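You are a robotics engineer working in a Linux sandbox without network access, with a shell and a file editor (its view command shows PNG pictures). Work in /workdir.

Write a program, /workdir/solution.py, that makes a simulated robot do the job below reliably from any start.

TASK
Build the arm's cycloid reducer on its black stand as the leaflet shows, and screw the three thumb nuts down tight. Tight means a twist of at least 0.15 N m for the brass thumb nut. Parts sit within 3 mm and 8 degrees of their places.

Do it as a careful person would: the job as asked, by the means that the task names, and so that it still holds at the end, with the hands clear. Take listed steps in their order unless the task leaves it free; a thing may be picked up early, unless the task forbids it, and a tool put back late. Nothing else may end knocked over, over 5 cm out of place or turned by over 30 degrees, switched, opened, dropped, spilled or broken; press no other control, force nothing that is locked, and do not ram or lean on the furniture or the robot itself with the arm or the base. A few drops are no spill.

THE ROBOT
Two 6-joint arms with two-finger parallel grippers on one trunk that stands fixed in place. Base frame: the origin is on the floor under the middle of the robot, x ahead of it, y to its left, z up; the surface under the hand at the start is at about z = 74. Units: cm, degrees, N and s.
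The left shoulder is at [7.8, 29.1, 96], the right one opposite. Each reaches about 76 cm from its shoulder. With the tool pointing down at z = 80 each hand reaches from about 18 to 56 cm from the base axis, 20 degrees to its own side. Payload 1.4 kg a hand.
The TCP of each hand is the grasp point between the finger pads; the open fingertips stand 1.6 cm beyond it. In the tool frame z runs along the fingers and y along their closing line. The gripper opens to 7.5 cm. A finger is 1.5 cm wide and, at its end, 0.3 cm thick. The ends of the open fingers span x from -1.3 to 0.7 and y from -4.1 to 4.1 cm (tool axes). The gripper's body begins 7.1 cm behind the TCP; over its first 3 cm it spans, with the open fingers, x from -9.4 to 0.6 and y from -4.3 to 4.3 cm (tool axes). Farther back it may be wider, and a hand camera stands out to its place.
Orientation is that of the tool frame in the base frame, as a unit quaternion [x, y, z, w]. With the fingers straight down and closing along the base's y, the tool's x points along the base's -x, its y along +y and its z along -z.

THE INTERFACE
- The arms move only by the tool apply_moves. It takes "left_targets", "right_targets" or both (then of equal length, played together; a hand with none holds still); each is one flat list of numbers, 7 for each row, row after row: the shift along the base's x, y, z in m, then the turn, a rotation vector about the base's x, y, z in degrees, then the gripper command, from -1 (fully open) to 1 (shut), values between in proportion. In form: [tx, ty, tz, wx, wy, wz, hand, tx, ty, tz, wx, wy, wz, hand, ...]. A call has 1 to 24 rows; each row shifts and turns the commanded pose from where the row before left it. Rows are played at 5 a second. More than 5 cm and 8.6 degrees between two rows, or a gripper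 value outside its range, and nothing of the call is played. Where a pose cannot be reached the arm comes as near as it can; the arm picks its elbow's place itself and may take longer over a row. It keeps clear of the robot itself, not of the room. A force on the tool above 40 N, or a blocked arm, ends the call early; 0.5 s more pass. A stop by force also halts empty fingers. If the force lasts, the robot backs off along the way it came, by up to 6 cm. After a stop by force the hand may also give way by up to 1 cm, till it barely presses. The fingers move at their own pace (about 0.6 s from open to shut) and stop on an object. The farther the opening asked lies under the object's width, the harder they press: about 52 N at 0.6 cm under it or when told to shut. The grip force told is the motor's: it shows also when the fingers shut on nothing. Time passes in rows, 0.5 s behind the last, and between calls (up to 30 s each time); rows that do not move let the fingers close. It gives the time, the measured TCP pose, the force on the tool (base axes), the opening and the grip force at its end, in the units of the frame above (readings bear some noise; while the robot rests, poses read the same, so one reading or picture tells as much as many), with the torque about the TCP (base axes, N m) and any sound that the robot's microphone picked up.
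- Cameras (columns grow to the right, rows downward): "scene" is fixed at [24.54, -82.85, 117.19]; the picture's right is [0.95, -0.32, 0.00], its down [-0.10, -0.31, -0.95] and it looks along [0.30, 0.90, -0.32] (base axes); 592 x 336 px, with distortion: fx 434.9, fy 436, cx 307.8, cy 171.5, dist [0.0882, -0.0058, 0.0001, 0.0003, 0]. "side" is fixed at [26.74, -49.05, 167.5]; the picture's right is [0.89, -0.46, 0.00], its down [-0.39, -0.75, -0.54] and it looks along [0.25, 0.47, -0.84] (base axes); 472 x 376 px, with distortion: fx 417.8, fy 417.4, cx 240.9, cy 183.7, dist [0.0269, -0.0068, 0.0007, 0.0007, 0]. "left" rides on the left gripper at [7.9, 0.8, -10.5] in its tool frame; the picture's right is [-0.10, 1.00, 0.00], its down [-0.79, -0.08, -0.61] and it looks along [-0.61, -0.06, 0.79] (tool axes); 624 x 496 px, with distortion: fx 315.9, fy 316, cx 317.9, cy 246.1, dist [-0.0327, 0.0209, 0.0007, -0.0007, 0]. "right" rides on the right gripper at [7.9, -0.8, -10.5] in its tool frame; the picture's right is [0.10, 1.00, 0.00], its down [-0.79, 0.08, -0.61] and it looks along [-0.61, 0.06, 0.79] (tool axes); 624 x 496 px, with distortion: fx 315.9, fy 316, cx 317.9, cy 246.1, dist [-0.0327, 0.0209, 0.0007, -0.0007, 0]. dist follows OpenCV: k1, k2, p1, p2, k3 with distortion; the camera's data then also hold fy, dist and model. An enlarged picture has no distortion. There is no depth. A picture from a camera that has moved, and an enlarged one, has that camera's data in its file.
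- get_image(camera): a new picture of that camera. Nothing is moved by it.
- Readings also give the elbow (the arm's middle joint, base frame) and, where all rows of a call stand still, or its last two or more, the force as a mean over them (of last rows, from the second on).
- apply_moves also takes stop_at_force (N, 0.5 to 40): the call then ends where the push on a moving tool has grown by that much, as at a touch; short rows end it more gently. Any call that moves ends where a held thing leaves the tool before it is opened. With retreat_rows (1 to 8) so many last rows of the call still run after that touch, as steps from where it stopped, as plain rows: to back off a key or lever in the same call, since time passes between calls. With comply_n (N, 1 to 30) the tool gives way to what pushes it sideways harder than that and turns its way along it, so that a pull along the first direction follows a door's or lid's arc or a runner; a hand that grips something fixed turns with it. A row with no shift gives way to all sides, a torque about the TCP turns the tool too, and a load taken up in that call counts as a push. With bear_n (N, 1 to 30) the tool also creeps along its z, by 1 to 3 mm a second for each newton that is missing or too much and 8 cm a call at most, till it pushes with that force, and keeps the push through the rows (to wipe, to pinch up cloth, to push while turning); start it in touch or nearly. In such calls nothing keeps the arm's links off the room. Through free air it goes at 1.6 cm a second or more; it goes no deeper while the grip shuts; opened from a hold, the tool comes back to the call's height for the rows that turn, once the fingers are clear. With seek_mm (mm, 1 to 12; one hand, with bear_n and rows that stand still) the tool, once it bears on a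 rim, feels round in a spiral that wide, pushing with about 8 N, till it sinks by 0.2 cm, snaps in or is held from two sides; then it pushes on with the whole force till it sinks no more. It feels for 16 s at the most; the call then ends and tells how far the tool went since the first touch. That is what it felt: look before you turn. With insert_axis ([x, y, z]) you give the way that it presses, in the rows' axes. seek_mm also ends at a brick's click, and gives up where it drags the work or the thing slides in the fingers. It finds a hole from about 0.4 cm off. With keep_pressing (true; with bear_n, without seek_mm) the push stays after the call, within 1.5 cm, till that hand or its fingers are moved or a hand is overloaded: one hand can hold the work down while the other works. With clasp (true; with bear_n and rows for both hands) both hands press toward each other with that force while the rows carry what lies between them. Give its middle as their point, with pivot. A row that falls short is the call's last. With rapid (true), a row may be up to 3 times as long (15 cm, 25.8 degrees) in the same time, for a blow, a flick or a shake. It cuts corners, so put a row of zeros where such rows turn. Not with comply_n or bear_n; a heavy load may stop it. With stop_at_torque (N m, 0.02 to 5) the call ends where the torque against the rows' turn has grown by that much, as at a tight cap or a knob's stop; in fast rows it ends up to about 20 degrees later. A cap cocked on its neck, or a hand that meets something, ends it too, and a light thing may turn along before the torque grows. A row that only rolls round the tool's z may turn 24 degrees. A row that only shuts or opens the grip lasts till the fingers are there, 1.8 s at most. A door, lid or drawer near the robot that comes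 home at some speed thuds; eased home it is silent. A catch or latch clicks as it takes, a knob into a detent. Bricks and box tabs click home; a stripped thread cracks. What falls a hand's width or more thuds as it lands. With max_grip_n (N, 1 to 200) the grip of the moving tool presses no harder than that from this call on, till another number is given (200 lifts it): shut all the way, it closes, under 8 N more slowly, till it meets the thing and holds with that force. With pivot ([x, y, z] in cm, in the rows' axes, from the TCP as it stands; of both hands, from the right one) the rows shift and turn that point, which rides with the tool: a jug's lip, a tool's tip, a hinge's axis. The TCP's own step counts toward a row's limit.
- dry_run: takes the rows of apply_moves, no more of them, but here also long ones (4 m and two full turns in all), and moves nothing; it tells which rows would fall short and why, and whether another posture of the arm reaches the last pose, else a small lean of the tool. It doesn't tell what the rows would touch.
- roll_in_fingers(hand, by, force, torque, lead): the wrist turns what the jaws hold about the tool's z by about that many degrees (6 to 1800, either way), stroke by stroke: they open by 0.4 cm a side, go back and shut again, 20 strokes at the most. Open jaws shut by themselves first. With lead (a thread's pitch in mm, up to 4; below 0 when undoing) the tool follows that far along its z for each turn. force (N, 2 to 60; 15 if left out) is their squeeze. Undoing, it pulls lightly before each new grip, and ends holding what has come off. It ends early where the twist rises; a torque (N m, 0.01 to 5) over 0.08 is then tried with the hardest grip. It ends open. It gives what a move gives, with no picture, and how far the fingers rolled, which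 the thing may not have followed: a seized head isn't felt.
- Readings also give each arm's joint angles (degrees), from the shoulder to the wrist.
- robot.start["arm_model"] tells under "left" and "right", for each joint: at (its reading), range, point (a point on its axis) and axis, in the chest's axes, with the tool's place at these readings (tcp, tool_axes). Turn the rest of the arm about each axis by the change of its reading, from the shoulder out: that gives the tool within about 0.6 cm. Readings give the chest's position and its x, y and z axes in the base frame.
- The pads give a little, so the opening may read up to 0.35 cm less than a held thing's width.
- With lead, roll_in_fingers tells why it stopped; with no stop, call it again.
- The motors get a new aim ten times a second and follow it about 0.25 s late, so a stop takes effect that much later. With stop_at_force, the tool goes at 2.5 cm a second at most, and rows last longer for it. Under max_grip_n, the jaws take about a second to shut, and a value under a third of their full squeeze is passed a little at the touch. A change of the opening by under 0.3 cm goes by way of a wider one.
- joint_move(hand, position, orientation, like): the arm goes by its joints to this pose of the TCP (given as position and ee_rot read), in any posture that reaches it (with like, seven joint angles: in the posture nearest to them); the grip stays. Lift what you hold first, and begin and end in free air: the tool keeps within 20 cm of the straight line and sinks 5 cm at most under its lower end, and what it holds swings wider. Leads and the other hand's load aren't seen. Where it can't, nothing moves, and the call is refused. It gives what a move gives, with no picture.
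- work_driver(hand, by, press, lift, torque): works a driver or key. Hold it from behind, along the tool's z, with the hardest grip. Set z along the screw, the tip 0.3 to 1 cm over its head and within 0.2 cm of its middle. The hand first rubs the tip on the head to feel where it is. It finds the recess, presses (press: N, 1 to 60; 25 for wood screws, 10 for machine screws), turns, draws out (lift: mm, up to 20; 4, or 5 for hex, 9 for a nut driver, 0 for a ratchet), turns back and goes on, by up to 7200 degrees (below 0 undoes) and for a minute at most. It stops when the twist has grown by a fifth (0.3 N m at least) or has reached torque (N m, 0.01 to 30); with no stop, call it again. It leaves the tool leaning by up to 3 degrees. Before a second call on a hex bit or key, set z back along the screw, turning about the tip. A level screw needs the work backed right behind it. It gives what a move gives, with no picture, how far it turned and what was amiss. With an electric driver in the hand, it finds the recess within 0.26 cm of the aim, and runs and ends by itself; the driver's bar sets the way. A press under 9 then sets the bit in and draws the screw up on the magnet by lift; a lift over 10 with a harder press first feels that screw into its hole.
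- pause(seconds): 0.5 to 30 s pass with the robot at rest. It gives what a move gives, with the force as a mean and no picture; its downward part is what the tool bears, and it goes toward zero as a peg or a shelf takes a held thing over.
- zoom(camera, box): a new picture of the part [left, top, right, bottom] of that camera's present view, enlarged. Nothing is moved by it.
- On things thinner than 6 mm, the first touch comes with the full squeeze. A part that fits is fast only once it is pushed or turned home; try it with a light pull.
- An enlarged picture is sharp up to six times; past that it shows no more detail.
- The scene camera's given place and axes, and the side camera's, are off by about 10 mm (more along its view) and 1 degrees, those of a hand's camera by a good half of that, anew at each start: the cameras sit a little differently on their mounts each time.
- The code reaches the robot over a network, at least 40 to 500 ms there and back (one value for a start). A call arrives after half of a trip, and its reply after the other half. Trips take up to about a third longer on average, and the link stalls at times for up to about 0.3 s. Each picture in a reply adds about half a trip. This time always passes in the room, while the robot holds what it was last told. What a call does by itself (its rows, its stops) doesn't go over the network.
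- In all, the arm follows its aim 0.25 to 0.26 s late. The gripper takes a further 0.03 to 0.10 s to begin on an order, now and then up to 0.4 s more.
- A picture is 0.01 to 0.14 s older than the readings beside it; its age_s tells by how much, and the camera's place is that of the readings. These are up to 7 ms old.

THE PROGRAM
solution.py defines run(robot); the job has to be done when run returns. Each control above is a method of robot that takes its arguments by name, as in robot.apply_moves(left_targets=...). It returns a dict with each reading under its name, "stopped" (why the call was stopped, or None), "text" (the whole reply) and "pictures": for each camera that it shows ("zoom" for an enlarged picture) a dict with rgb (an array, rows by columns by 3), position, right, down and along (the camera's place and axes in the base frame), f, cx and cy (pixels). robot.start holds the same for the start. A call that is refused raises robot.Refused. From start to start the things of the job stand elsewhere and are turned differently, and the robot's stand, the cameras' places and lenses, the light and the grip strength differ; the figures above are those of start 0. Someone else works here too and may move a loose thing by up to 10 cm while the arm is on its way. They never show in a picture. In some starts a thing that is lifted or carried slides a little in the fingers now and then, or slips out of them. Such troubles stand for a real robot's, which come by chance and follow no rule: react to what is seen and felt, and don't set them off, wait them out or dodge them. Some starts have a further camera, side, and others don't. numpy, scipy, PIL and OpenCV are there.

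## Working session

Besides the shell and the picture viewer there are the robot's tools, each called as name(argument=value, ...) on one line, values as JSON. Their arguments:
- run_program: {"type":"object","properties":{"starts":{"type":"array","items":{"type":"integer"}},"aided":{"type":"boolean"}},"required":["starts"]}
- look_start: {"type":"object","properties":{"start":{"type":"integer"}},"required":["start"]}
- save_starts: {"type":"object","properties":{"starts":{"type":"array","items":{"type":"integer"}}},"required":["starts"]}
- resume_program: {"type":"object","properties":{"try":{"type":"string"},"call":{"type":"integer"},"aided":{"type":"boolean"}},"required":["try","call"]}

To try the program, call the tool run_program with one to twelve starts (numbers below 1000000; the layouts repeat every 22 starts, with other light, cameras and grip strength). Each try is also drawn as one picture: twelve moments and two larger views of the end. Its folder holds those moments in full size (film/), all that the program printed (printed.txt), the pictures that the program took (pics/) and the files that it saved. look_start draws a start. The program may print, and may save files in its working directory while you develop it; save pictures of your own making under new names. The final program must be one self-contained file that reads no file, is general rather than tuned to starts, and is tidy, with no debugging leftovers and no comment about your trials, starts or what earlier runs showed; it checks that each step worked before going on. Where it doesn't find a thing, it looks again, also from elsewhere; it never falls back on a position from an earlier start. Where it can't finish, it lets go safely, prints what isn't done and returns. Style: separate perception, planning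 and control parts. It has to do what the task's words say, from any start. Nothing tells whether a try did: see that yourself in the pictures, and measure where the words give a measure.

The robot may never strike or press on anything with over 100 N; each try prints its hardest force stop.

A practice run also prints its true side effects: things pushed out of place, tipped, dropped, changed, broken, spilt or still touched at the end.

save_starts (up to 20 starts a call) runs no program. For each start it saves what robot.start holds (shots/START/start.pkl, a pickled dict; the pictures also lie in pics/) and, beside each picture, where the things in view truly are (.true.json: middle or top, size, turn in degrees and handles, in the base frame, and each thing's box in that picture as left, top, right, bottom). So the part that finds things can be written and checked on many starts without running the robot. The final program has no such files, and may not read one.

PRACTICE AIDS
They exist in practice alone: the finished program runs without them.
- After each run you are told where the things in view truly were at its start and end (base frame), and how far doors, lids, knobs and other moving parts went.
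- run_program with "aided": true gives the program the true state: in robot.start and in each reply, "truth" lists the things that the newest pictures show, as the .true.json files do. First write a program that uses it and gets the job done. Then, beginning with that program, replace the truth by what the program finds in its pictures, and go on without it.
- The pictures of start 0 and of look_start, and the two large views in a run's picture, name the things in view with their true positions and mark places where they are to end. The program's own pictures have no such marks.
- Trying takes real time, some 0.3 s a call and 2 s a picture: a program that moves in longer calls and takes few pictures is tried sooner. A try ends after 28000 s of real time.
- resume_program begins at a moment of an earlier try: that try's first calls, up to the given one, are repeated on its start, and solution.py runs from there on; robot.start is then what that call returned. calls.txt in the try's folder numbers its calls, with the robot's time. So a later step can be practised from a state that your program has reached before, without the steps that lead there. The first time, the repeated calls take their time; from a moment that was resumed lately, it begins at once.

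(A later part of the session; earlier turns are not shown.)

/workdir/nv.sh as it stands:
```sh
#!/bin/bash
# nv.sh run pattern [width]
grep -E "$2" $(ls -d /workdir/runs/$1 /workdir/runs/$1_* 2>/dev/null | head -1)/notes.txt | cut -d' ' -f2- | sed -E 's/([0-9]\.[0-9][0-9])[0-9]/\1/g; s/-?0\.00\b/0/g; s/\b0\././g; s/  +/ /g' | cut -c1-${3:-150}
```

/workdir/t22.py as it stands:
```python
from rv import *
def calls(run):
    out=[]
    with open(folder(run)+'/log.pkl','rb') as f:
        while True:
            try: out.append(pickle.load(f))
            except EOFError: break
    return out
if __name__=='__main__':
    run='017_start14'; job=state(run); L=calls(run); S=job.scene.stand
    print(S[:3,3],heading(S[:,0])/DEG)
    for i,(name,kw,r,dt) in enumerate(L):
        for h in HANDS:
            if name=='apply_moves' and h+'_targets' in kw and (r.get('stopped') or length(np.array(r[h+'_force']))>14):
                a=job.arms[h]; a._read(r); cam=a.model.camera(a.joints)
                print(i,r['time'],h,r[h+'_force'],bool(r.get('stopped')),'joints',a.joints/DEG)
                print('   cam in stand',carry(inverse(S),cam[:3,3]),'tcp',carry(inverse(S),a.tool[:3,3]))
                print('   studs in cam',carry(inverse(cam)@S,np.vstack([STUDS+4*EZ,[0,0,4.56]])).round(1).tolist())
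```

```bash
cd /workdir; ./nv.sh 017_start6 'SETBACK|STOPPED|EXC|set down|inspect|gripped|fitted|plan' 170 | cut -c1-150 | tail -75
```

```text
p64 t353 inspect bronze roller .69 185 (37.99 -36.58 74.05) (-.18 .2)
p64 t358 gripped 1.09 (.3 .01 2.31)
p70 t378 fitted bronze roller .67 169 (.01 -.01 .05) (0 0 0) (.04 .04)
p70 t378 plan bronze roller [[right 0 False] [right 0 False] [right 0 False]] [[left 3.43] [right 0]]
p71 t385 inspect bronze roller .67 185 (45.67 -46.57 74.19) (-.22 .32)
p71 t393 gripped 1.09 (.13 0 2.19)
p78 t415 fitted bronze roller .70 184 (-0 0 .09) (-.01 0 .01) (-.23 .22)
p78 t415 plan bronze roller [[right 0 False] [right 0 False] [right 0 False]] [[left 2.85] [right 0]]
p79 t422 inspect bronze roller .69 185 (43.64 -41.33 74.11) (-.17 .23)
p79 t429 gripped 1.09 (.04 0 2.28)
p85 t449 fitted bronze roller .68 185 (.02 -.01 0) (.02 .03 -.04) (-.12 -.25)
p85 t449 plan bronze roller [[right 0 False] [right 0 False] [right .16 False]] [[left 4.00] [right 0]]
p86 t455 inspect bronze roller .63 185 (28.91 -20.79 73.92) (-.13 .14)
p86 t462 gripped 1.07 (.58 .08 2.46)
p92 t481 fitted bronze roller .66 184 (.01 -.01 .14) (-.07 -.09 .16) (-.81 -.11)
p92 t481 plan bronze roller [[right 0 False] [right .16 False] [right .68 False]] [[left 7.23] [right 0]]
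p93 t488 inspect bronze roller .67 184 (42.70 -55.81 74.27) (-.22 .42)
p93 t496 gripped 1.09 (-.07 .11 2.20)
p99 t516 fitted bronze roller .66 184 (.02 -.02 0) (.07 .09 -.14) (-.39 .06)
p99 t516 plan bronze roller [[right .16 False] [right .68 False] [None inf False]] [[left 9.25] [right 0]]
p100 t522 inspect bronze roller .74 185 (61.47 -33.41 74.06) (-.05 .21)
p100 t530 gripped 1.05 (.37 .07 2.3)
p106 t549 fitted bronze roller .73 159 (.06 -.04 .1) (-.01 -.01 .02) (-.32 -.03)
p106 t549 plan bronze roller [[right .68 False] [None inf False] [left inf False]] [[left 11.44] [right 0]]
p107 t556 inspect bronze roller .77 185 (59.02 -26.00 73.99) (-.02 -.01)
p107 t560 gripped 1.07 (.52 -.19 2.32)
p117 t593 fitted bronze roller .77 166 (.07 -.06 .05) (.04 .05 -.06) (-.11 .02)
p117 t593 plan bronze roller [[left 4.70 True] [left 4.83 True] [left 4.87 True]] [[left 10.23] [right 0]]
p118 t610 inspect bronze roller .61 183 (37.31 -16.75 74.03) (-44.96 35.50)
p118 t615 gripped 1.05 (-.34 -.04 2.38)
p119 t626 set down (31.17 -.33 74.17) 2.33
p119 t629 plan bronze roller [[right 0 False] [left 11.29 False] [None inf False]] [[left 10.23] [right 0]]
p120 t643 inspect bronze roller .77 185 (31.12 -.33 73.93) (.26 -.20)
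p120 t651 gripped 1.09 (.78 .18 2.39)
p129 t681 fitted bronze roller .70 175 (.05 -.05 .10) (-.03 -.04 .07) (-.47 -.44)
p129 t681 plan output flange [[right 3.86 True] [right 3.86 True] [right 3.86 True]] [[left 6.54] [right 0]]
p130 t687 inspect output flange .75 282 (65.65 -5.40 73.92) (-.14 -.18)
p130 t692 gripped 2.38 (2.21 .13 3.37)
p131 t701 set down (33.25 2.09 73.98) .54
p131 t705 plan output flange [[right 0 False] [left 7.60 False] [None inf False]] [[left 6.54] [right 0]]
p132 t708 inspect output flange .78 298 (33.26 1.94 73.91) (.42 -.07)
p132 t717 gripped 2.40 (.58 .15 3.85)
p147 t813 fitted output flange .82 298 (0 0 .10) (-.05 -.06 .12) (-.15 -.07)
p147 t813 plan large black bearing [[right 2.04 False] [left 9.10 False] [None inf False]] [[left 8.36] [right 2.00]]
p148 t818 inspect large black bearing .75 418 (45.89 4.33 73.89) (.39 -.23)
p148 t823 gripped 4.10 (.20 .07 1.98)
p156 t849 fitted large black bearing .80 282 (.02 -.02 .04) (0 -.01 .01) (-.20 -.03)
p156 t849 plan white spacer [[right .02 False] [right .18 False] [right 1.40 False]] [[left 42.61] [right 0]]
p157 t855 inspect white spacer .69 230 (41.49 -32.91 74.06) (-.04 .07)
p157 t861 gripped 1.48 (.26 -.10 2.18)
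p163 t884 fitted white spacer .74 188 (0 0 -.04) (.03 .04 -.06) (-.13 -.04)
p163 t884 plan white spacer [[right .18 False] [right 1.40 False] [left 17.24 False]] [[left 2.60] [right 0]]
p164 t891 inspect white spacer .29 229 (20.35 -47.26 74.25) (-.30 .81)
p164 t891 SETBACK the white spacer is not where it was
p169 t917 plan white spacer [[right .70 False] [right 1.40 False] [left 17.24 False]] [[left 2.60] [right 0]]
p170 t925 inspect white spacer .62 230 (20.42 -47.25 74.24) (-.38 .70)
p170 t931 SETBACK the fingers do not get down to the white spacer
p170 t932 plan white spacer [[right 1.40 False] [right 1.40 False] [left 17.24 False]] [[left 2.60] [right 0]]
p171 t942 inspect white spacer .69 230 (37.82 -25.79 74.06) (-.13 .04)
p171 t949 SETBACK the fingers do not get down to the white spacer
p171 t951 plan white spacer [[right 1.43 False] [right 2.95 False] [left 17.18 False]] [[left 2.60] [right .02]]
p172 t957 inspect white spacer .65 229 (20.19 -47.16 74.24) (.04 .56)
p172 t964 SETBACK the fingers do not get down to the white spacer
p172 t966 plan white spacer [[right 1.43 False] [right 2.95 False] [left 17.18 False]] [[left 2.61] [right .02]]
p173 t973 inspect white spacer .63 230 (20.55 -47.24 74.23) (-.56 .69)
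p173 t982 SETBACK the fingers do not get down to the white spacer
p173 t983 plan white spacer [[right 1.81 False] [right 2.95 False] [left 17.18 False]] [[left 2.61] [right .02]]
p174 t988 inspect white spacer .63 230 (20.58 -47.21 74.23) (-.58 .62)
p174 t997 SETBACK the fingers do not get down to the white spacer
p174 t999 plan white spacer [[right 2.02 False] [right 2.95 False] [left 17.18 False]] [[left 2.61] [right .02]]
p175 t1004 inspect white spacer .64 229 (20.41 -47.16 74.26) (-.26 .61)
p175 t1013 SETBACK the fingers do not get down to the white spacer
p175 t1014 plan white spacer [[right 2.48 False] [right 2.95 False] [left 17.18 False]] [[left 2.62] [right .02]]
p176 t1020 inspect white spacer .68 230 (20.61 -47.11 74.17) (-.60 .54)
p176 t1030 SETBACK the fingers do not get down to the white spacer
```

```bash
cd /workdir; ./nv.sh 017_start6 ' p17[0-3] ' 170 | grep -v -E 'plan|checkpoint'; python rv.py 017_start6 164,170,171,172,173,176 0.6; cat runs/017_start6/printed.txt | tail; ./nv.sh 017_start6 ' p1(3[3-9]|4[0-7]) ' 150 | grep -E 'line|sunk|lowered|load|jiggle'
```

```text
p170 t925 inspect white spacer .62 230 (20.42 -47.25 74.24) (-.38 .70)
p170 t925 pick white spacer right moved (-.04 -.42 0) 0 joints (-57.18 16.37 54.10 21.71 -4.79 50.69)
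p170 t927 REACH time: 927.2
p170 t927 glide right 5 miss (-.27 9.10 3.09 -13.08 .22 -.60) (-.18 .38 4.32) F (.1 1.7 1.6)
p170 t929 glide right 5 miss (-.33 9.11 3.16 -13.02 .49 -1.01) (-.15 .27 4.34) F (.9 -.1 2.5)
p170 t931 REACH time: 931.1
p170 t931 glide right 5 miss (-.33 10.41 3.23 -14.45 .57 -1.33) (-.27 .42 4.84) F (.7 .2 1.7)
p170 t931 SETBACK the fingers do not get down to the white spacer
p170 t942 glide right 30 miss (-.04 9.18 3.34 -11.95 -.18 -.98) (-.41 .12 4.99) F (.7 0 1.8)
p171 t942 inspect white spacer .69 230 (37.82 -25.79 74.06) (-.13 .04)
p171 t942 pick white spacer right moved (-.03 .08 0) 0 joints (-1.43 22.26 48.07 4.02 21.30 -43.58)
p171 t945 glide right 7 miss (-.03 10.76 1.49 -11.76 .17 -1.01) (-.5 .01 4.91) F (.1 -.8 1.8)
p171 t947 glide right 5 miss (.03 10.68 1.62 -11.93 -.01 -.99) (-.50 .02 4.91) F (-.4 .1 1)
p171 t949 glide right 5 miss (-.09 10.59 1.53 -11.74 .13 -1.02) (-.51 .06 4.84) F (.4 -1.6 1.5)
p171 t949 SETBACK the fingers do not get down to the white spacer
p171 t957 glide right 15 miss (-.28 8.35 3.70 -11.64 .79 -1.10) (-.21 .17 4.98) F (-2.3 2.9 -.7)
p172 t957 inspect white spacer .65 229 (20.19 -47.16 74.24) (.04 .56)
p172 t957 pick white spacer right moved (-.10 .19 0) 0 joints (-49.23 24.25 43.50 30.16 -.44 -18.32)
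p172 t960 glide right 7 miss (.13 9.82 1.87 -11.64 .23 -.75) (-.40 .34 4.88) F (-.1 1.6 1.1)
p172 t962 glide right 5 miss (-.16 10.34 1.62 -11.62 .24 -.62) (-.34 .42 5.00) F (-.2 -1.1 1.1)
p172 t964 glide right 5 miss (.14 9.96 1.97 -11.68 .13 -.45) (-.33 .27 4.95) F (2.4 -.4 1.4)
p172 t964 SETBACK the fingers do not get down to the white spacer
p172 t973 glide right 20 miss (-.37 8.51 5.62 -15.22 .88 -1.66) (-.32 .24 4.89) F (.2 1.2 1)
p173 t973 inspect white spacer .63 230 (20.55 -47.24 74.23) (-.56 .69)
p173 t973 pick white spacer right moved (.20 -.15 0) 0 joints (-52.64 13.48 57.34 21.12 -13.59 72.02)
p173 t976 REACH time: 976.3
p173 t976 glide right 8 miss (-.30 15.40 7.42 -24.26 .79 -1.86) (-.44 .39 7.78) F (-.7 .1 .8)
p173 t979 glide right 8 miss (-.15 14.98 7.81 -24.65 .88 -2.06) (-.49 .33 7.78) F (.8 -1.3 1.3)
p173 t982 glide right 8 miss (-.21 15.05 7.79 -24.55 .77 -1.78) (-.44 .34 7.8) F (-.1 .1 1.3)
p173 t982 SETBACK the fingers do not get down to the white spacer
p173 t988 glide right 9 miss (-.69 12.71 9.81 -23.47 1.39 -2.08) (-.34 .38 7.81) F (.7 .6 2.3)
Setback: the white spacer is not where it was
Setback: the fingers do not get down to the white spacer
Setback: the fingers do not get down to the white spacer
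Setback: the fingers do not get down to the white spacer
Setback: the fingers do not get down to the white spacer
Setback: the fingers do not get down to the white spacer
Setback: the fingers do not get down to the white spacer
Setback: the fingers do not get down to the white spacer
NOT DONE ['2 x white spacer not fitted', '1 x cover not fitted', '3 x brass thumb nut not fitted', '3 x brass thumb nut not tightened']
p133 t718 load output flange .67 244 (-.07 0 0) (-2.74 -.28 -11.60)
p134 t723 line output flange gap 1.24 miss (.58 .37) twist (.35 -.58 .29)
p135 t725 line output flange gap .12 miss (.15 .14) twist (.05 -.60 .18)
p136 t729 line output flange gap .12 miss (0 -.03) twist (-.39 -.25 -.06)
p137 t731 sunk .64 F (-3.9 -1.2 1.5)
p137 t738 jiggle 2 went (.02 -.03 .01) F (.1 -.2 4.3)
p137 t741 jiggle 3 went (-.01 -.08 -.01) F (-1.2 -.4 6)
p137 t745 jiggle 6 went (-.03 .03 -.01) F (-3.5 -1.7 8.3)
p137 t745 lowered .63
p138 t747 line output flange gap .62 miss (.21 .10) twist (-.08 -.04 .08)
p139 t750 line output flange gap .65 miss (.03 0) twist (-.33 .33 -.02)
p140 t753 sunk .64 F (1.8 .6 -.4)
p140 t759 jiggle 2 went (.01 .02 .01) F (1.8 0 4.5)
p140 t763 jiggle 3 went (0 -.05 -.02) F (-.9 -.9 4.5)
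p140 t767 jiggle 6 went (0 -.01 -0) F (.7 -.3 8.3)
p140 t767 lowered .62
p141 t768 line output flange gap .41 miss (.38 .04) twist (-.30 -.53 .17)
p142 t771 line output flange gap .49 miss (.03 .06) twist (-.21 .27 .12)
p143 t774 sunk .64 F (-1.8 -1 .8)
p143 t781 jiggle 2 went (.02 0 0) F (-1.7 -.6 4.5)
p143 t784 jiggle 3 went (0 -.04 0) F (-4.6 -1.3 4.6)
p143 t788 jiggle 6 went (-.02 0 0) F (-.2 -1.2 9.2)
p143 t788 lowered .64
p144 t790 line output flange gap .58 miss (.28 .07) twist (-.15 -.19 .03)
p145 t793 line output flange gap .60 miss (0 .05) twist (-.18 .39 .13)
p146 t795 sunk .64 F (-6.7 -1.5 .5)
p146 t802 jiggle 2 went (.03 -.02 .02) F (.6 .3 4.7)
p146 t806 jiggle 3 went (0 -0 -.01) F (.7 .1 4.9)
p146 t810 jiggle 6 went (0 .03 -.71) F (-1.9 -1.5 3.9)
p146 t810 lowered -.05
```

View /workdir/v/a.png

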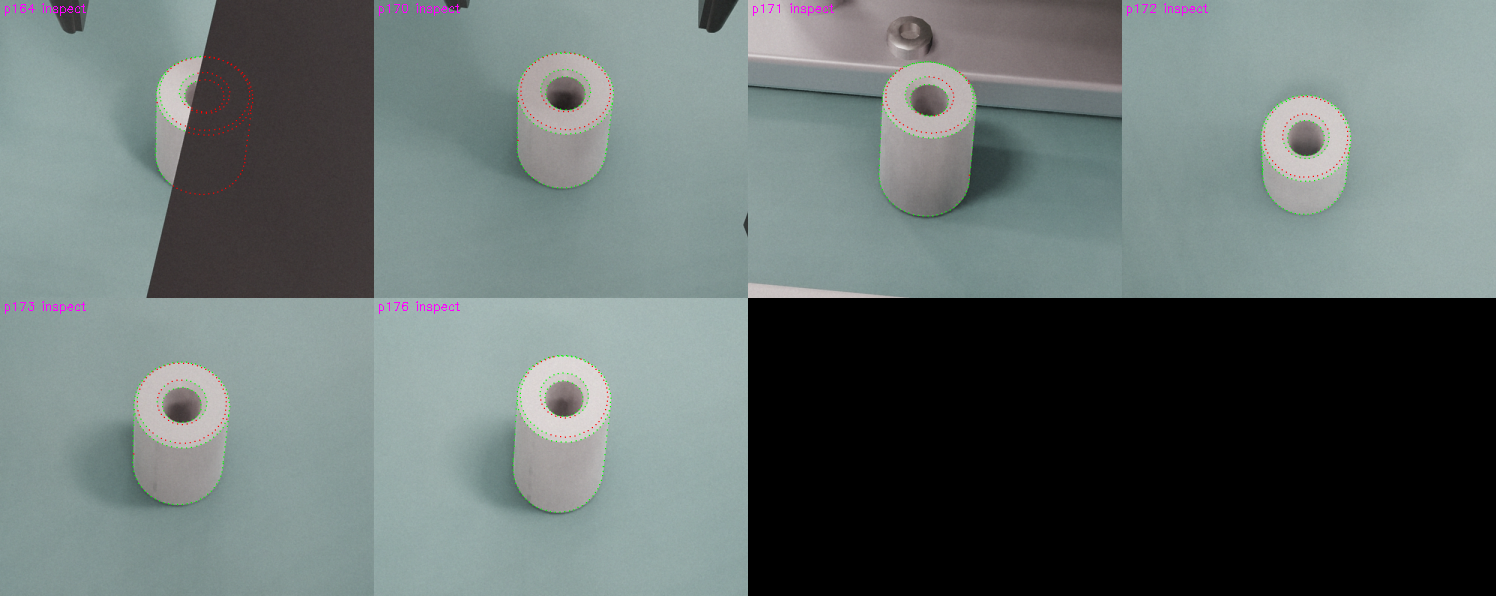

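```bash
cd /workdir; python - <<'E'
from t22 import *
import collections
keys=collections.Counter()
for d in sorted(glob.glob('runs/01[2-7]_*')):
    run=os.path.basename(d)
    try: L=calls(run)
    except: continue
    for i,(name,kw,r,dt) in enumerate(L):
        for k in r: keys[k]+=1
        ex=[l for l in r.get('text','').split('\n') if name!='zoom' and not l.startswith(('time','left_','right_','chest','stops so','left joints allow','right joints allow'))]
        if ex and i: print(run,i,name,[e[:330] for e in ex], [ (h,r[h+'_position']) for h in HANDS if h+'_targets' in kw])
print(keys)
E
```

```text
014_start2 181 apply_moves ['stopped in row 6 (left hand): the torque grew by the amount asked; the commanded pose is now the measured one'] [('left', [45.14, 6.05, 84.98])]
014_start3 275 apply_moves ['stopped in row 7 (right hand): the torque grew by the amount asked; the commanded pose is now the measured one'] [('right', [45.42, -0.01, 85.48])]
017_start14 549 apply_moves ['stopped in row 5 (right hand): the force on the tool passed its limit at 40 N (the readings are from after the stop); the commanded pose is now the measured one'] [('right', [63.32, 0.84, 85.34])]
017_start14 670 apply_moves ['stopped in row 3 (right hand): the force on the tool passed its limit at 40 N (the readings are from after the stop); the commanded pose is now the measured one'] [('right', [26.73, 9.56, 77.5])]
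017_start19 125 apply_moves ['stopped in row 4 (left hand): the held thing left the tool; the commanded pose is now the measured one'] [('left', [42.68, 47.12, 78.56])]
017_start19 150 apply_moves ['stopped in row 11 (left hand): the held thing left the tool; the commanded pose is now the measured one'] [('left', [49.22, 31.74, 81.35])]
017_start19 465 apply_moves ['stopped in row 7 (left hand): the held thing left the tool; the commanded pose is now the measured one'] [('left', [76.32, 22.13, 87.4])]
017_start6 459 apply_moves ["right hand out of reach, approached as far as the arm can: row 16 (row 16: the arm would meet the robot's body; short by 0.6 cm and 0.0 degrees)"] [('right', [18.13, -45.26, 80.86])]
017_start6 461 apply_moves ["right hand out of reach, approached as far as the arm can: row 1 (row 1: the arm would meet the robot's body; short by 0.6 cm and 1.0 degrees)"] [('right', [18.12, -45.27, 80.82])]
017_start6 463 apply_moves ["right hand out of reach, approached as far as the arm can: row 4 (row 4: the arm would meet the robot's body; short by 0.5 cm and 0.0 degrees)"] [('right', [18.04, -45.22, 81.33])]
017_start6 480 apply_moves ["right hand out of reach, approached as far as the arm can: row 5 (row 5: the arm would meet the robot's body; short by 1.0 cm and 0.0 degrees)"] [('right', [17.93, -45.25, 84.17])]
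017_start6 498 apply_moves ["right hand out of reach, approached as far as the arm can: row 9 (row 9: the arm would meet the robot's body; short by 0.8 cm and 0.0 degrees)"] [('right', [17.68, -45.39, 85.38])]
017_start6 502 apply_moves ['right hand out of reach, approached as far as the arm can: row 2 (row 2: joint 4 at its end (1 is at the shoulder); short by 3.0 cm and 1.0 degrees)'] [('right', [17.64, -45.22, 100.73])]
017_start7 97 apply_moves ["right hand out of reach, approached as far as the arm can: row 14 (row 14: the arm would meet the robot's body; short by 3.1 cm and 3.0 degrees)"] [('right', [0.69, 21.29, 99.01])]
017_start7 99 apply_moves ["right hand out of reach, approached as far as the arm can: row 3 (row 3: the arm can't take that pose from this posture; short by 4.4 cm and 3.0 degrees)"] [('right', [8.98, 21.05, 104.83])]
017_start7 101 apply_moves ["right hand out of reach, approached as far as the arm can: row 1 (row 1: the arm can't take that pose from this posture; short by 4.2 cm and 4.0 degrees)"] [('right', [8.83, 21.29, 104.78])]
017_start7 102 apply_moves ['right hand out of reach, approached as far as the arm can: row 12 (row 12: joint 4 at its end (1 is at the shoulder); short by 3.1 cm and 4.0 degrees)'] [('right', [9.38, -20.11, 101.87])]
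017_start7 114 apply_moves ["right hand out of reach, approached as far as the arm can: row 4 (row 4: the arm would meet the robot's body; short by 3.3 cm and 6.0 degrees)"] [('right', [3.9, -7.57, 102.42])]
017_start7 115 apply_moves ["right hand out of reach, approached as far as the arm can: row 1 (row 1: the arm would meet the robot's body; short by 1.2 cm and 6.0 degrees)"] [('right', [3.9, -7.56, 102.42])]
017_start7 118 apply_moves ['right hand out of reach, approached as far as the arm can: row 3 (row 3: joint 4 at its end (1 is at the shoulder); short by 2.0 cm and 3.0 degrees)'] [('right', [47.62, -47.48, 108.97])]
017_start7 239 apply_moves ['right hand out of reach, approached as far as the arm can: row 1 (row 1: joint 4 at its end (1 is at the shoulder); short by 4.4 cm and 2.0 degrees)'] [('right', [47.82, -47.59, 108.96])]
017_start7 240 apply_moves ['right hand out of reach, approached as far as the arm can: row 10 (row 10: joint 4 at its end (1 is at the shoulder); short by 3.2 cm and 4.0 degrees)'] [('right', [25.25, -34.91, 114.32])]
017_start7 242 apply_moves ['right hand out of reach, approached as far as the arm can: row 1 (row 1: joint 4 at its end (1 is at the shoulder); short by 1.2 cm and 2.0 degrees)'] [('right', [27.1, -37.46, 115.24])]
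017_start7 247 apply_moves ["right hand out of reach, approached as far as the arm can: row 14 (row 14: the arm would meet the robot's body; short by 1.1 cm and 1.0 degrees)"] [('right', [8.75, 9.59, 97.72])]
017_start7 249 apply_moves ['right hand out of reach, approached as far as the arm can: row 13 (row 13: joint 4 at its end (1 is at the shoulder); short by 1.0 cm and 1.0 degrees)'] [('right', [51.07, -11.48, 101.19])]
017_start7 250 apply_moves ['right hand out of reach, approached as far as the arm can: row 2 (row 2: joint 4 at its end (1 is at the shoulder); short by 4.0 cm and 5.0 degrees)'] [('right', [52.57, -15.27, 100.55])]
017_start7 269 apply_moves ["left hand out of reach, approached as far as the arm can: row 4 (row 4: the arm would meet the robot's body; short by 0.5 cm and 0.0 degrees)"] [('left', [20.4, 45.3, 76.2])]
Counter({'stopped': 10703, 'text': 10703, 'pictures': 10703, 'time': 6886, 'left_position': 6886, 'left_ee_rot': 6886, 'left_force': 6886, 'left_ft_torque': 6886, 'left_finger_gap': 6886, 'left_grip_force': 6886, 'left_joint angles': 6886, 'left_elbow': 6886, 'right_position': 6886, 'right_ee_rot': 6886, 'right_force': 6886, 'right_ft_torque': 6886, 'right_finger_gap': 6886, 'right_grip_force': 6886, 'right_joint angles': 6886, 'right_elbow': 6886, 'chest position': 6886, 'chest axes': 6886, "left joints allow a turn about the tool's z of": 3855, "right joints allow a turn about the tool's z of": 2958, 'left_mean force': 980, 'right_mean force': 980, '2.10 times; it has an f, cx and cy of its own': 159, '2.08 times; it has an f, cx and cy of its own': 151, '2.09 times; it has an f, cx and cy of its own': 148, '5.99 times; it has an f, cx and cy of its own': 118, '2.11 times; it has an f, cx and cy of its own': 117, 'stops so far': 100, '2.12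 times; it has an f, cx and cy of its own': 85, '2.07 times; it has an f, cx and cy of its own': 76, '5.98 times; it has an f, cx and cy of its own': 70, '2.06 times; it has an f, cx and cy of its own': 55, '1.58 times; it has an f, cx and cy of its own': 50, '1.63 times; it has an f, cx and cy of its own': 47, '2.13 times; it has an f, cx and cy of its own': 39, '2.05 times; it has an f, cx and cy of its own': 33, '0.99 times; it has an f, cx and cy of its own': 27, '1.70 times; it has an f, cx and cy of its own': 26, 'arm_model': 25, '2.68 times; it has an f, cx and cy of its own': 25, '2.76 times; it has an f, cx and cy of its own': 25, '3.12 times; it has an f, cx and cy of its own': 25, '1.69 times; it has an f, cx and cy of its own': 24, '2.15 times; it has an f, cx and cy of its own': 24, '2.71 times; it has an f, cx and cy of its own': 24, '2.70 times; it has an f, cx and cy of its own': 24, '2.14 times; it has an f, cx and cy of its own': 24, '2.94 times; it has an f, cx and cy of its own': 24, '2.84 times; it has an f, cx and cy of its own': 24, '2.90 times; it has an f, cx and cy of its own': 24, '2.97 times; it has an f, cx and cy of its own': 23, '2.98 times; it has an f, cx and cy of its own': 23, '2.77 times; it has an f, cx and cy of its own': 23, '2.83 times; it has an f, cx and cy of its own': 23, '2.85 times; it has an f, cx and cy of its own': 22, '3.32 times; it has an f, cx and cy of its own': 22, '2.99 times; it has an f, cx and cy of its own': 22, '3.28 times; it has an f, cx and cy of its own': 22, '2.75 times; it has an f, cx and cy of its own': 21, '2.29 times; it has an f, cx and cy of its own': 21, '2.66 times; it has an f, cx and cy of its own': 21, '2.67 times; it has an f, cx and cy of its own': 21, '2.65 times; it has an f, cx and cy of its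 own': 20, '2.69 times; it has an f, cx and cy of its own': 20, '2.78 times; it has an f, cx and cy of its own': 20, '3.00 times; it has an f, cx and cy of its own': 20, '1.64 times; it has an f, cx and cy of its own': 20, '2.81 times; it has an f, cx and cy of its own': 20, '2.03 times; it has an f, cx and cy of its own': 19, '1.61 times; it has an f, cx and cy of its own': 19, '2.82 times; it has an f, cx and cy of its own': 19, '5.91 times; it has an f, cx and cy of its own': 19, '3.11 times; it has an f, cx and cy of its own': 19, '2.87 times; it has an f, cx and cy of its own': 19, '2.92 times; it has an f, cx and cy of its own': 19, '2.64 times; it has an f, cx and cy of its own': 19, '2.60 times; it has an f, cx and cy of its own': 19, '2.93 times; it has an f, cx and cy of its own': 19, '2.95 times; it has an f, cx and cy of its own': 19, '2.88 times; it has an f, cx and cy of its own': 19, 'right hand out of reach, approached as far as the arm can': 19, '1.97 times; it has an f, cx and cy of its own': 18, '2.89 times; it has an f, cx and cy of its own': 18, '3.01 times; it has an f, cx and cy of its own': 18, '2.96 times; it has an f, cx and cy of its own': 18, '1.68 times; it has an f, cx and cy of its own': 18, '2.31 times; it has an f, cx and cy of its own': 17, '2.04 times; it has an f, cx and cy of its own': 17, '1.62 times; it has an f, cx and cy of its own': 17, '2.79 times; it has an f, cx and cy of its own': 17, '1.98 times; it has an f, cx and cy of its own': 16, '2.80 times; it has an f, cx and cy of its own': 16, '3.06 times; it has an f, cx and cy of its own': 16, '2.57 times; it has an f, cx and cy of its own': 16, '2.28 times; it has an f, cx and cy of its own': 15, '1.93 times; it has an f, cx and cy of its own': 15, '2.74 times; it has an f, cx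 and cy of its own': 15, '2.00 times; it has an f, cx and cy of its own': 15, '2.18 times; it has an f, cx and cy of its own': 15, '3.13 times; it has an f, cx and cy of its own': 15, '3.10 times; it has an f, cx and cy of its own': 15, '2.30 times; it has an f, cx and cy of its own': 14, '2.38 times; it has an f, cx and cy of its own': 14, '2.35 times; it has an f, cx and cy of its own': 14, '3.04 times; it has an f, cx and cy of its own': 14, '2.62 times; it has an f, cx and cy of its own': 14, '2.16 times; it has an f, cx and cy of its own': 14, '1.66 times; it has an f, cx and cy of its own': 14, '2.53 times; it has an f, cx and cy of its own': 14, '1.67 times; it has an f, cx and cy of its own': 13, '2.73 times; it has an f, cx and cy of its own': 13, '2.86 times; it has an f, cx and cy of its own': 13, '5.92 times; it has an f, cx and cy of its own': 13, '2.52 times; it has an f, cx and cy of its own': 13, '1.71 times; it has an f, cx and cy of its own': 13, '2.17 times; it has an f, cx and cy of its own': 13, '2.72 times; it has an f, cx and cy of its own': 13, '2.91 times; it has an f, cx and cy of its own': 13, '3.23 times; it has an f, cx and cy of its own': 13, '1.99 times; it has an f, cx and cy of its own': 12, '1.72 times; it has an f, cx and cy of its own': 12, '2.51 times; it has an f, cx and cy of its own': 12, '3.14 times; it has an f, cx and cy of its own': 12, '3.03 times; it has an f, cx and cy of its own': 12, '2.46 times; it has an f, cx and cy of its own': 12, '3.29 times; it has an f, cx and cy of its own': 12, '2.45 times; it has an f, cx and cy of its own': 12, '2.58 times; it has an f, cx and cy of its own': 12, '3.30 times; it has an f, cx and cy of its own': 12, '1.50 times; it has an f, cx and cy of its own': 11, '2.42 times; it has an f, cx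 and cy of its own': 11, '3.26 times; it has an f, cx and cy of its own': 11, '1.78 times; it has an f, cx and cy of its own': 11, '1.94 times; it has an f, cx and cy of its own': 10, '2.01 times; it has an f, cx and cy of its own': 10, '2.02 times; it has an f, cx and cy of its own': 10, '3.31 times; it has an f, cx and cy of its own': 10, '1.75 times; it has an f, cx and cy of its own': 10, '5.90 times; it has an f, cx and cy of its own': 10, '3.16 times; it has an f, cx and cy of its own': 10, '3.15 times; it has an f, cx and cy of its own': 10, '3.22 times; it has an f, cx and cy of its own': 10, '3.34 times; it has an f, cx and cy of its own': 10, '2.56 times; it has an f, cx and cy of its own': 10, '2.48 times; it has an f, cx and cy of its own': 10, '2.63 times; it has an f, cx and cy of its own': 10, '3.17 times; it has an f, cx and cy of its own': 10, '2.44 times; it has an f, cx and cy of its own': 10, '2.39 times; it has an f, cx and cy of its own': 10, '3.09 times; it has an f, cx and cy of its own': 10, '2.43 times; it has an f, cx and cy of its own': 10, '2.54 times; it has an f, cx and cy of its own': 10, '1.59 times; it has an f, cx and cy of its own': 9, '2.33 times; it has an f, cx and cy of its own': 9, '3.07 times; it has an f, cx and cy of its own': 9, '3.05 times; it has an f, cx and cy of its own': 9, '3.19 times; it has an f, cx and cy of its own': 9, '3.33 times; it has an f, cx and cy of its own': 9, '1.84 times; it has an f, cx and cy of its own': 9, '2.27 times; it has an f, cx and cy of its own': 9, '2.55 times; it has an f, cx and cy of its own': 9, '2.50 times; it has an f, cx and cy of its own': 9, '3.18 times; it has an f, cx and cy of its own': 9, '1.82 times; it has an f, cx and cy of its own': 9, '2.40 times; it has an f, cx and cy of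 its own': 9, '1.79 times; it has an f, cx and cy of its own': 8, '2.32 times; it has an f, cx and cy of its own': 8, '1.73 times; it has an f, cx and cy of its own': 8, '3.02 times; it has an f, cx and cy of its own': 8, '3.36 times; it has an f, cx and cy of its own': 8, '2.21 times; it has an f, cx and cy of its own': 8, '1.96 times; it has an f, cx and cy of its own': 8, '2.36 times; it has an f, cx and cy of its own': 8, '1.92 times; it has an f, cx and cy of its own': 8, '2.23 times; it has an f, cx and cy of its own': 8, '1.65 times; it has an f, cx and cy of its own': 8, '2.59 times; it has an f, cx and cy of its own': 8, '3.27 times; it has an f, cx and cy of its own': 8, '2.34 times; it has an f, cx and cy of its own': 7, '3.08 times; it has an f, cx and cy of its own': 7, '3.21 times; it has an f, cx and cy of its own': 7, '3.37 times; it has an f, cx and cy of its own': 7, '1.87 times; it has an f, cx and cy of its own': 7, '4.64 times; it has an f, cx and cy of its own': 7, '2.37 times; it has an f, cx and cy of its own': 7, '5.16 times; it has an f, cx and cy of its own': 7, '2.19 times; it has an f, cx and cy of its own': 7, '2.47 times; it has an f, cx and cy of its own': 7, '1.74 times; it has an f, cx and cy of its own': 6, '3.25 times; it has an f, cx and cy of its own': 6, '1.80 times; it has an f, cx and cy of its own': 6, '3.24 times; it has an f, cx and cy of its own': 6, '3.38 times; it has an f, cx and cy of its own': 6, '3.46 times; it has an f, cx and cy of its own': 6, '1.88 times; it has an f, cx and cy of its own': 6, '2.25 times; it has an f, cx and cy of its own': 6, '1.53 times; it has an f, cx and cy of its own': 6, '1.57 times; it has an f, cx and cy of its own': 6, '1.81 times; it has an f, cx and cy of its own': 6, '2.61 times; it has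 an f, cx and cy of its own': 6, '1.51 times; it has an f, cx and cy of its own': 6, '2.41 times; it has an f, cx and cy of its own': 6, '1.35 times; it has an f, cx and cy of its own': 5, '3.35 times; it has an f, cx and cy of its own': 5, '5.28 times; it has an f, cx and cy of its own': 5, '1.52 times; it has an f, cx and cy of its own': 5, '5.50 times; it has an f, cx and cy of its own': 5, '3.47 times; it has an f, cx and cy of its own': 5, '3.42 times; it has an f, cx and cy of its own': 5, '2.49 times; it has an f, cx and cy of its own': 5, '5.29 times; it has an f, cx and cy of its own': 5, '2.24 times; it has an f, cx and cy of its own': 5, '5.86 times; it has an f, cx and cy of its own': 5, '5.17 times; it has an f, cx and cy of its own': 5, '5.19 times; it has an f, cx and cy of its own': 5, '3.45 times; it has an f, cx and cy of its own': 5, '1.56 times; it has an f, cx and cy of its own': 5, '3.20 times; it has an f, cx and cy of its own': 5, '5.55 times; it has an f, cx and cy of its own': 5, '1.60 times; it has an f, cx and cy of its own': 4, '2.26 times; it has an f, cx and cy of its own': 4, '5.54 times; it has an f, cx and cy of its own': 4, '4.70 times; it has an f, cx and cy of its own': 4, '1.95 times; it has an f, cx and cy of its own': 4, '5.81 times; it has an f, cx and cy of its own': 4, '3.40 times; it has an f, cx and cy of its own': 4, '4.97 times; it has an f, cx and cy of its own': 4, '1.90 times; it has an f, cx and cy of its own': 4, '4.93 times; it has an f, cx and cy of its own': 4, '1.91 times; it has an f, cx and cy of its own': 4, '3.39 times; it has an f, cx and cy of its own': 4, '5.21 times; it has an f, cx and cy of its own': 4, '3.43 times; it has an f, cx and cy of its own': 4, '1.83 times; it has an f, cx and cy of its own': 4,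 '5.77 times; it has an f, cx and cy of its own': 4, '5.62 times; it has an f, cx and cy of its own': 4, '3.57 times; it has an f, cx and cy of its own': 4, '5.36 times; it has an f, cx and cy of its own': 4, '5.66 times; it has an f, cx and cy of its own': 4, '5.01 times; it has an f, cx and cy of its own': 4, '1.77 times; it has an f, cx and cy of its own': 4, '3.44 times; it has an f, cx and cy of its own': 4, '1.76 times; it has an f, cx and cy of its own': 3, '3.62 times; it has an f, cx and cy of its own': 3, '5.56 times; it has an f, cx and cy of its own': 3, '3.78 times; it has an f, cx and cy of its own': 3, '3.81 times; it has an f, cx and cy of its own': 3, '2.20 times; it has an f, cx and cy of its own': 3, '5.59 times; it has an f, cx and cy of its own': 3, '5.24 times; it has an f, cx and cy of its own': 3, '5.68 times; it has an f, cx and cy of its own': 3, '2.22 times; it has an f, cx and cy of its own': 3, '5.49 times; it has an f, cx and cy of its own': 3, '4.84 times; it has an f, cx and cy of its own': 3, '1.85 times; it has an f, cx and cy of its own': 3, '5.95 times; it has an f, cx and cy of its own': 3, '5.39 times; it has an f, cx and cy of its own': 3, '5.38 times; it has an f, cx and cy of its own': 3, '4.91 times; it has an f, cx and cy of its own': 3, '1.89 times; it has an f, cx and cy of its own': 3, '5.06 times; it has an f, cx and cy of its own': 3, '5.04 times; it has an f, cx and cy of its own': 3, '4.79 times; it has an f, cx and cy of its own': 3, '5.20 times; it has an f, cx and cy of its own': 3, '5.23 times; it has an f, cx and cy of its own': 3, '5.15 times; it has an f, cx and cy of its own': 3, '5.76 times; it has an f, cx and cy of its own': 3, '5.79 times; it has an f, cx and cy of its own': 3, '1.54 times; it has an f, cx and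 cy of its own': 2, '3.66 times; it has an f, cx and cy of its own': 2, '5.83 times; it has an f, cx and cy of its own': 2, '3.56 times; it has an f, cx and cy of its own': 2, '1.34 times; it has an f, cx and cy of its own': 2, '4.03 times; it has an f, cx and cy of its own': 2, '5.25 times; it has an f, cx and cy of its own': 2, '4.76 times; it has an f, cx and cy of its own': 2, '5.94 times; it has an f, cx and cy of its own': 2, '4.37 times; it has an f, cx and cy of its own': 2, '5.74 times; it has an f, cx and cy of its own': 2, '5.82 times; it has an f, cx and cy of its own': 2, '1.55 times; it has an f, cx and cy of its own': 2, '4.16 times; it has an f, cx and cy of its own': 2, '5.13 times; it has an f, cx and cy of its own': 2, '5.26 times; it has an f, cx and cy of its own': 2, '1.36 times; it has an f, cx and cy of its own': 2, '4.54 times; it has an f, cx and cy of its own': 2, '4.53 times; it has an f, cx and cy of its own': 2, '5.64 times; it has an f, cx and cy of its own': 2, '5.75 times; it has an f, cx and cy of its own': 2, '3.63 times; it has an f, cx and cy of its own': 2, '4.69 times; it has an f, cx and cy of its own': 2, '5.30 times; it has an f, cx and cy of its own': 2, '4.71 times; it has an f, cx and cy of its own': 2, '4.78 times; it has an f, cx and cy of its own': 2, '5.27 times; it has an f, cx and cy of its own': 2, '3.60 times; it has an f, cx and cy of its own': 2, '5.46 times; it has an f, cx and cy of its own': 2, '5.45 times; it has an f, cx and cy of its own': 2, '5.43 times; it has an f, cx and cy of its own': 2, '5.71 times; it has an f, cx and cy of its own': 2, '5.51 times; it has an f, cx and cy of its own': 2, '4.83 times; it has an f, cx and cy of its own': 2, '3.53 times; it has an f, cx and cy of its own': 2, '3.52 times;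 it has an f, cx and cy of its own': 2, '5.08 times; it has an f, cx and cy of its own': 2, '4.73 times; it has an f, cx and cy of its own': 2, '4.32 times; it has an f, cx and cy of its own': 2, '4.88 times; it has an f, cx and cy of its own': 2, '4.89 times; it has an f, cx and cy of its own': 2, '4.75 times; it has an f, cx and cy of its own': 2, '4.94 times; it has an f, cx and cy of its own': 2, '5.42 times; it has an f, cx and cy of its own': 2, '3.41 times; it has an f, cx and cy of its own': 2, '4.48 times; it has an f, cx and cy of its own': 2, '4.56 times; it has an f, cx and cy of its own': 2, '5.80 times; it has an f, cx and cy of its own': 2, '3.55 times; it has an f, cx and cy of its own': 2, '3.82 times; it has an f, cx and cy of its own': 2, '3.48 times; it has an f, cx and cy of its own': 2, '5.12 times; it has an f, cx and cy of its own': 2, '3.72 times; it has an f, cx and cy of its own': 2, '5.41 times; it has an f, cx and cy of its own': 2, '4.98 times; it has an f, cx and cy of its own': 2, '3.58 times; it has an f, cx and cy of its own': 2, '3.65 times; it has an f, cx and cy of its own': 2, '5.89 times; it has an f, cx and cy of its own': 2, '3.59 times; it has an f, cx and cy of its own': 2, '1.25 times; it has an f, cx and cy of its own': 1, '5.03 times; it has an f, cx and cy of its own': 1, '1.49 times; it has an f, cx and cy of its own': 1, '4.86 times; it has an f, cx and cy of its own': 1, '4.41 times; it has an f, cx and cy of its own': 1, '5.52 times; it has an f, cx and cy of its own': 1, '5.18 times; it has an f, cx and cy of its own': 1, 'stopped in row 6 (left hand)': 1, '5.34 times; it has an f, cx and cy of its own': 1, '4.30 times; it has an f, cx and cy of its own': 1, '4.90 times; it has an f, cx and cy of its own': 1, '5.73 times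; it has an f, cx and cy of its own': 1, '5.78 times; it has an f, cx and cy of its own': 1, 'stopped in row 7 (right hand)': 1, '5.05 times; it has an f, cx and cy of its own': 1, '4.20 times; it has an f, cx and cy of its own': 1, '4.38 times; it has an f, cx and cy of its own': 1, '4.13 times; it has an f, cx and cy of its own': 1, '4.17 times; it has an f, cx and cy of its own': 1, '4.43 times; it has an f, cx and cy of its own': 1, '3.49 times; it has an f, cx and cy of its own': 1, '5.58 times; it has an f, cx and cy of its own': 1, '5.47 times; it has an f, cx and cy of its own': 1, '3.64 times; it has an f, cx and cy of its own': 1, '4.40 times; it has an f, cx and cy of its own': 1, '5.61 times; it has an f, cx and cy of its own': 1, '5.14 times; it has an f, cx and cy of its own': 1, '4.72 times; it has an f, cx and cy of its own': 1, '4.36 times; it has an f, cx and cy of its own': 1, '5.44 times; it has an f, cx and cy of its own': 1, '4.14 times; it has an f, cx and cy of its own': 1, 'stopped in row 5 (right hand)': 1, 'stopped in row 3 (right hand)': 1, '3.84 times; it has an f, cx and cy of its own': 1, '5.35 times; it has an f, cx and cy of its own': 1, '4.81 times; it has an f, cx and cy of its own': 1, '4.39 times; it has an f, cx and cy of its own': 1, '1.86 times; it has an f, cx and cy of its own': 1, '4.25 times; it has an f, cx and cy of its own': 1, '5.87 times; it has an f, cx and cy of its own': 1, '4.47 times; it has an f, cx and cy of its own': 1, '4.66 times; it has an f, cx and cy of its own': 1, '1.29 times; it has an f, cx and cy of its own': 1, '4.51 times; it has an f, cx and cy of its own': 1, '5.67 times; it has an f, cx and cy of its own': 1, 'stopped in row 4 (left hand)': 1, 'stopped in row 11 (left hand)': 1, 'stopped in row 7 (left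 hand)': 1, '4.45 times; it has an f, cx and cy of its own': 1, '5.72 times; it has an f, cx and cy of its own': 1, '1.38 times; it has an f, cx and cy of its own': 1, '4.82 times; it has an f, cx and cy of its own': 1, '3.75 times; it has an f, cx and cy of its own': 1, '5.11 times; it has an f, cx and cy of its own': 1, '1.37 times; it has an f, cx and cy of its own': 1, '4.68 times; it has an f, cx and cy of its own': 1, '5.48 times; it has an f, cx and cy of its own': 1, '4.10 times; it has an f, cx and cy of its own': 1, '4.49 times; it has an f, cx and cy of its own': 1, '3.97 times; it has an f, cx and cy of its own': 1, '1.24 times; it has an f, cx and cy of its own': 1, '4.62 times; it has an f, cx and cy of its own': 1, '4.44 times; it has an f, cx and cy of its own': 1, '5.85 times; it has an f, cx and cy of its own': 1, '5.40 times; it has an f, cx and cy of its own': 1, '3.50 times; it has an f, cx and cy of its own': 1, '5.37 times; it has an f, cx and cy of its own': 1, '4.18 times; it has an f, cx and cy of its own': 1, '4.04 times; it has an f, cx and cy of its own': 1, '3.69 times; it has an f, cx and cy of its own': 1, '3.51 times; it has an f, cx and cy of its own': 1, 'left hand out of reach, approached as far as the arm can': 1, '3.79 times; it has an f, cx and cy of its own': 1, '4.85 times; it has an f, cx and cy of its own': 1, '3.61 times; it has an f, cx and cy of its own': 1})
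```

```bash
cd /workdir; ./nv.sh 017_start7 'SETBACK|STOPPED|EXC|set down|inspect|pick|gripped|fitted|plan|calibration|sighting right|REACH|best turn' 170 | cut -c1-170 | head -90
```

```text
p4 t11 calibration 1 (0 0 0 0 0 0) [(37.09 38.63 80.2) (.09 .04 .05 .55 -.44 -.07 0 0 0 .01 -0 -0 0 0 0 .02 .02 0)]
p6 t18 calibration 3 (.18 .12 .21 .12 .21 .87) [(36.64 38.43 80.2) (0 -.72 .90 .66 -.15 -1.07 -0 -.01 .01 -.12 -.08 -0 .03 -.02 .01 .19 -.08 -.01)]
p12 t36 calibration 9 (.35 .42 .49 .47 .27 .85) [(36.47 38.43 80.19) (-.03 -1.16 1.24 .51 .10 -1.74 0 .03 -.01 .31 -.01 0 .09 -.01 -.01 .21 -.11 -.05)]
p14 t47 calibration 10 (.34 .39 .47 .45 .26 .81) [(36.46 38.51 80.19) (.10 -1.14 1.23 .51 .10 -1.73 -0 .03 -.01 .31 -.01 0 .09 -.01 -.01 .22 -.11 -.05) (.18 .05 .70 .99 .
p15 t52 sighting right .72 589 (.02 .21 .12 0 0 0)
p16 t54 sighting right .66 558 (.10 0 .14 0 0 0)
p16 t54 calibration 12 (.34 .55 .44 .55 .26 .79) [(36.38 38.78 80.19) (.61 -1.13 1.22 .51 .10 -1.72 -0 .03 -.01 .31 -.01 -0 .09 -.01 -.01 .22 -.10 -.05) (.25 -.34 .45 .64
p17 t57 sighting right .72 564 (.07 -.27 -.06 0 -0 0)
p18 t60 sighting right .71 538 (-.15 .34 -.04 0 0 0)
p19 t64 sighting right .71 555 (.07 -.12 .34 0 0 0)
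p20 t66 sighting right .70 571 (.14 -.17 .02 0 0 0)
p21 t69 sighting right .74 595 (.10 -.27 .24 0 0 0)
p22 t71 sighting right .68 568 (.01 -.05 .18 0 0 0)
p22 t71 calibration 18 (.47 .90 .84 .46 .34 .78) [(36.37 38.74 80.19) (.58 -1.21 1.27 .51 .09 -1.83 0 .03 -.01 .33 -.01 0 .09 -.01 -.01 .18 -.11 -.05) (-.03 -.98 1.08 -.3
p44 t199 REACH time: 199.4
p45 t201 REACH time: 201.6
p46 t203 REACH time: 203.4
p46 t206 REACH time: 206.5
p51 t239 REACH time: 239.9
p51 t240 REACH time: 240.7
p52 t246 REACH time: 246.3
p56 t254 plan eccentric cam [[left 1.60 False] [None inf False] [right inf False]] [[left 0] [right 30.51]]
p57 t260 inspect eccentric cam .71 120 (5.46 47.76 74.29) (.75 -.65)
p57 t260 pick eccentric cam left moved (.04 -.09 0) .07 joints (79.73 18.19 54.88 19.37 2.52 38.70)
p57 t263 gripped 1.60 (-.28 .10 1.92)
p58 t264 best turn .04
p69 t336 SETBACK the eccentric cam does not go on
p69 t345 set down (37.86 2.84 74.08) .43
p69 t347 plan eccentric cam [[left .14 False] [right 194.68 False] [None inf False]] [[left .04] [right 30.51]]
p70 t351 inspect eccentric cam .70 121 (37.75 2.65 74.24) (.46 .86)
p70 t351 pick eccentric cam left moved (-.02 -.38 0) -.84 joints (-40.84 42.44 8.73 22.73 -5.30 21.22)
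p70 t354 gripped 1.60 (.25 .03 2.00)
p71 t355 best turn .05
p77 t378 fitted eccentric cam .86 113 (.02 .01 -.02) (.04 -.03 -.06) (-.25 .20)
p77 t378 plan small red bearing [[left 0 False] [None inf False] [right inf False]] [[left 0] [right 33.78]]
p78 t382 inspect small red bearing .73 434 (31.88 60.70 74.31) (.06 -.36)
p78 t382 pick small red bearing left moved (-.03 .30 0) 0 joints (48.86 40.88 11.59 22.59 -.46 4.13)
p78 t388 gripped 2.47 (.19 .19 1.88)
p79 t390 best turn .55
p84 t402 fitted small red bearing .76 368 (-.01 0 -.05) (.04 -.03 -.06) (-.08 .05)
p94 t450 REACH time: 450.6
p94 t453 REACH time: 453.3
p95 t455 REACH time: 455.0
p97 t469 REACH time: 469.4
p98 t473 REACH time: 473.5
p98 t474 REACH time: 474.6
p106 t517 plan lobed disc [[left 4.08 True] [left 4.08 True] [left 4.09 True]] [[left .93] [right 48.51]]
p107 t523 inspect lobed disc .68 602 (19.82 44.96 74.03) (.07 -.26)
p107 t523 pick lobed disc left moved (-.03 .64 -1) -.36 joints (48.97 14.04 54.29 17.38 1.60 -21.25)
p107 t525 REACH time: 525.6
p107 t529 gripped 5.59 (-.29 .03 2.19)
p108 t541 set down (37.97 2.77 74.13) .52
p108 t544 plan lobed disc [[left .96 False] [right 213.62 False] [None inf False]] [[left .93] [right 48.51]]
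p109 t547 inspect lobed disc .70 604 (37.98 2.84 74.17) (.42 .57)
p109 t547 pick lobed disc left moved (.13 -.03 0) .06 joints (-41.16 39.83 14.32 14.87 .95 -.49)
p109 t554 gripped 5.51 (.29 .05 2.34)
p110 t555 best turn 0
p120 t576 SETBACK the lobed disc cannot be lined up
p120 t585 set down (15.87 70.58 74.74) 2.51
p120 t587 plan lobed disc [[left .96 False] [None inf False] [right inf False]] [[left .93] [right 48.51]]
p121 t590 inspect lobed disc .76 604 (15.91 70.69 74.55) (.34 -.62)
p121 t590 pick lobed disc left moved (-.08 -.31 1) .22 joints (75.67 39.46 15.03 14.51 .07 1.94)
p121 t595 SETBACK the fingers do not get down to the lobed disc
p121 t596 plan lobed disc [[left 2.82 False] [None inf False] [right inf False]] [[left 2.33] [right 48.52]]
p122 t600 inspect lobed disc .73 605 (16.12 70.70 74.59) (.33 -.85)
p122 t600 pick lobed disc left moved (.52 .13 0) -.17 joints (73.74 40.04 10.21 26.73 15.89 -49.97)
p122 t605 SETBACK the fingers do not get down to the lobed disc
p122 t607 plan lobed disc [[left 3.56 False] [None inf False] [right inf False]] [[left 2.33] [right 48.52]]
p123 t611 inspect lobed disc .78 603 (15.93 70.64 74.57) (.24 -.65)
p123 t611 pick lobed disc left moved (-.52 -.30 0) -.15 joints (74.9 30.84 34.69 -12.60 .54 1.26)
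p123 t616 SETBACK the fingers do not get down to the lobed disc
p123 t617 plan lobed disc [[left 4.22 False] [None inf False] [right inf False]] [[left 2.52] [right 48.57]]
p124 t621 inspect lobed disc .77 603 (15.94 70.62 74.56) (.39 -.67)
p124 t621 pick lobed disc left moved (-.40 .27 0) .07 joints (83.68 35.51 22.79 10.34 -30.35 55.89)
p124 t626 SETBACK the fingers do not get down to the lobed disc
p124 t627 plan lobed disc [[left 4.96 False] [None inf False] [right inf False]] [[left 2.98] [right 48.57]]
p125 t633 inspect lobed disc .72 604 (16.04 70.62 74.52) (.39 -.74)
p125 t633 pick lobed disc left moved (.87 -.09 0) -.05 joints (74.33 39.97 10.36 26.42 15.71 -49.11)
p125 t638 SETBACK the fingers do not get down to the lobed disc
p125 t639 plan lobed disc [[left 5.13 False] [None inf False] [right inf False]] [[left 2.98] [right 48.57]]
p126 t643 inspect lobed disc .75 604 (15.66 70.46 74.56) (.31 -.75)
p126 t643 pick lobed disc left moved (-.22 .15 0) -.95 joints (73.62 46.46 -2.17 49.71 17.13 -103.64)
p126 t648 SETBACK the fingers do not get down to the lobed disc
p126 t650 plan lobed disc [[left 5.17 False] [None inf False] [right inf False]] [[left 2.98] [right 48.57]]
p127 t655 inspect lobed disc .70 604 (15.78 70.52 74.58) (.24 -.67)
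p127 t655 pick lobed disc left moved (-.35 -.24 0) -.19 joints (75.43 39.19 12.23 19.61 -.16 2.70)
p127 t662 gripped 5.55 (.06 .05 2.32)
p128 t664 best turn 1.91
p138 t684 SETBACK the lobed disc cannot be lined up
p138 t692 set down (15.74 70.34 74.61) 3.27
```

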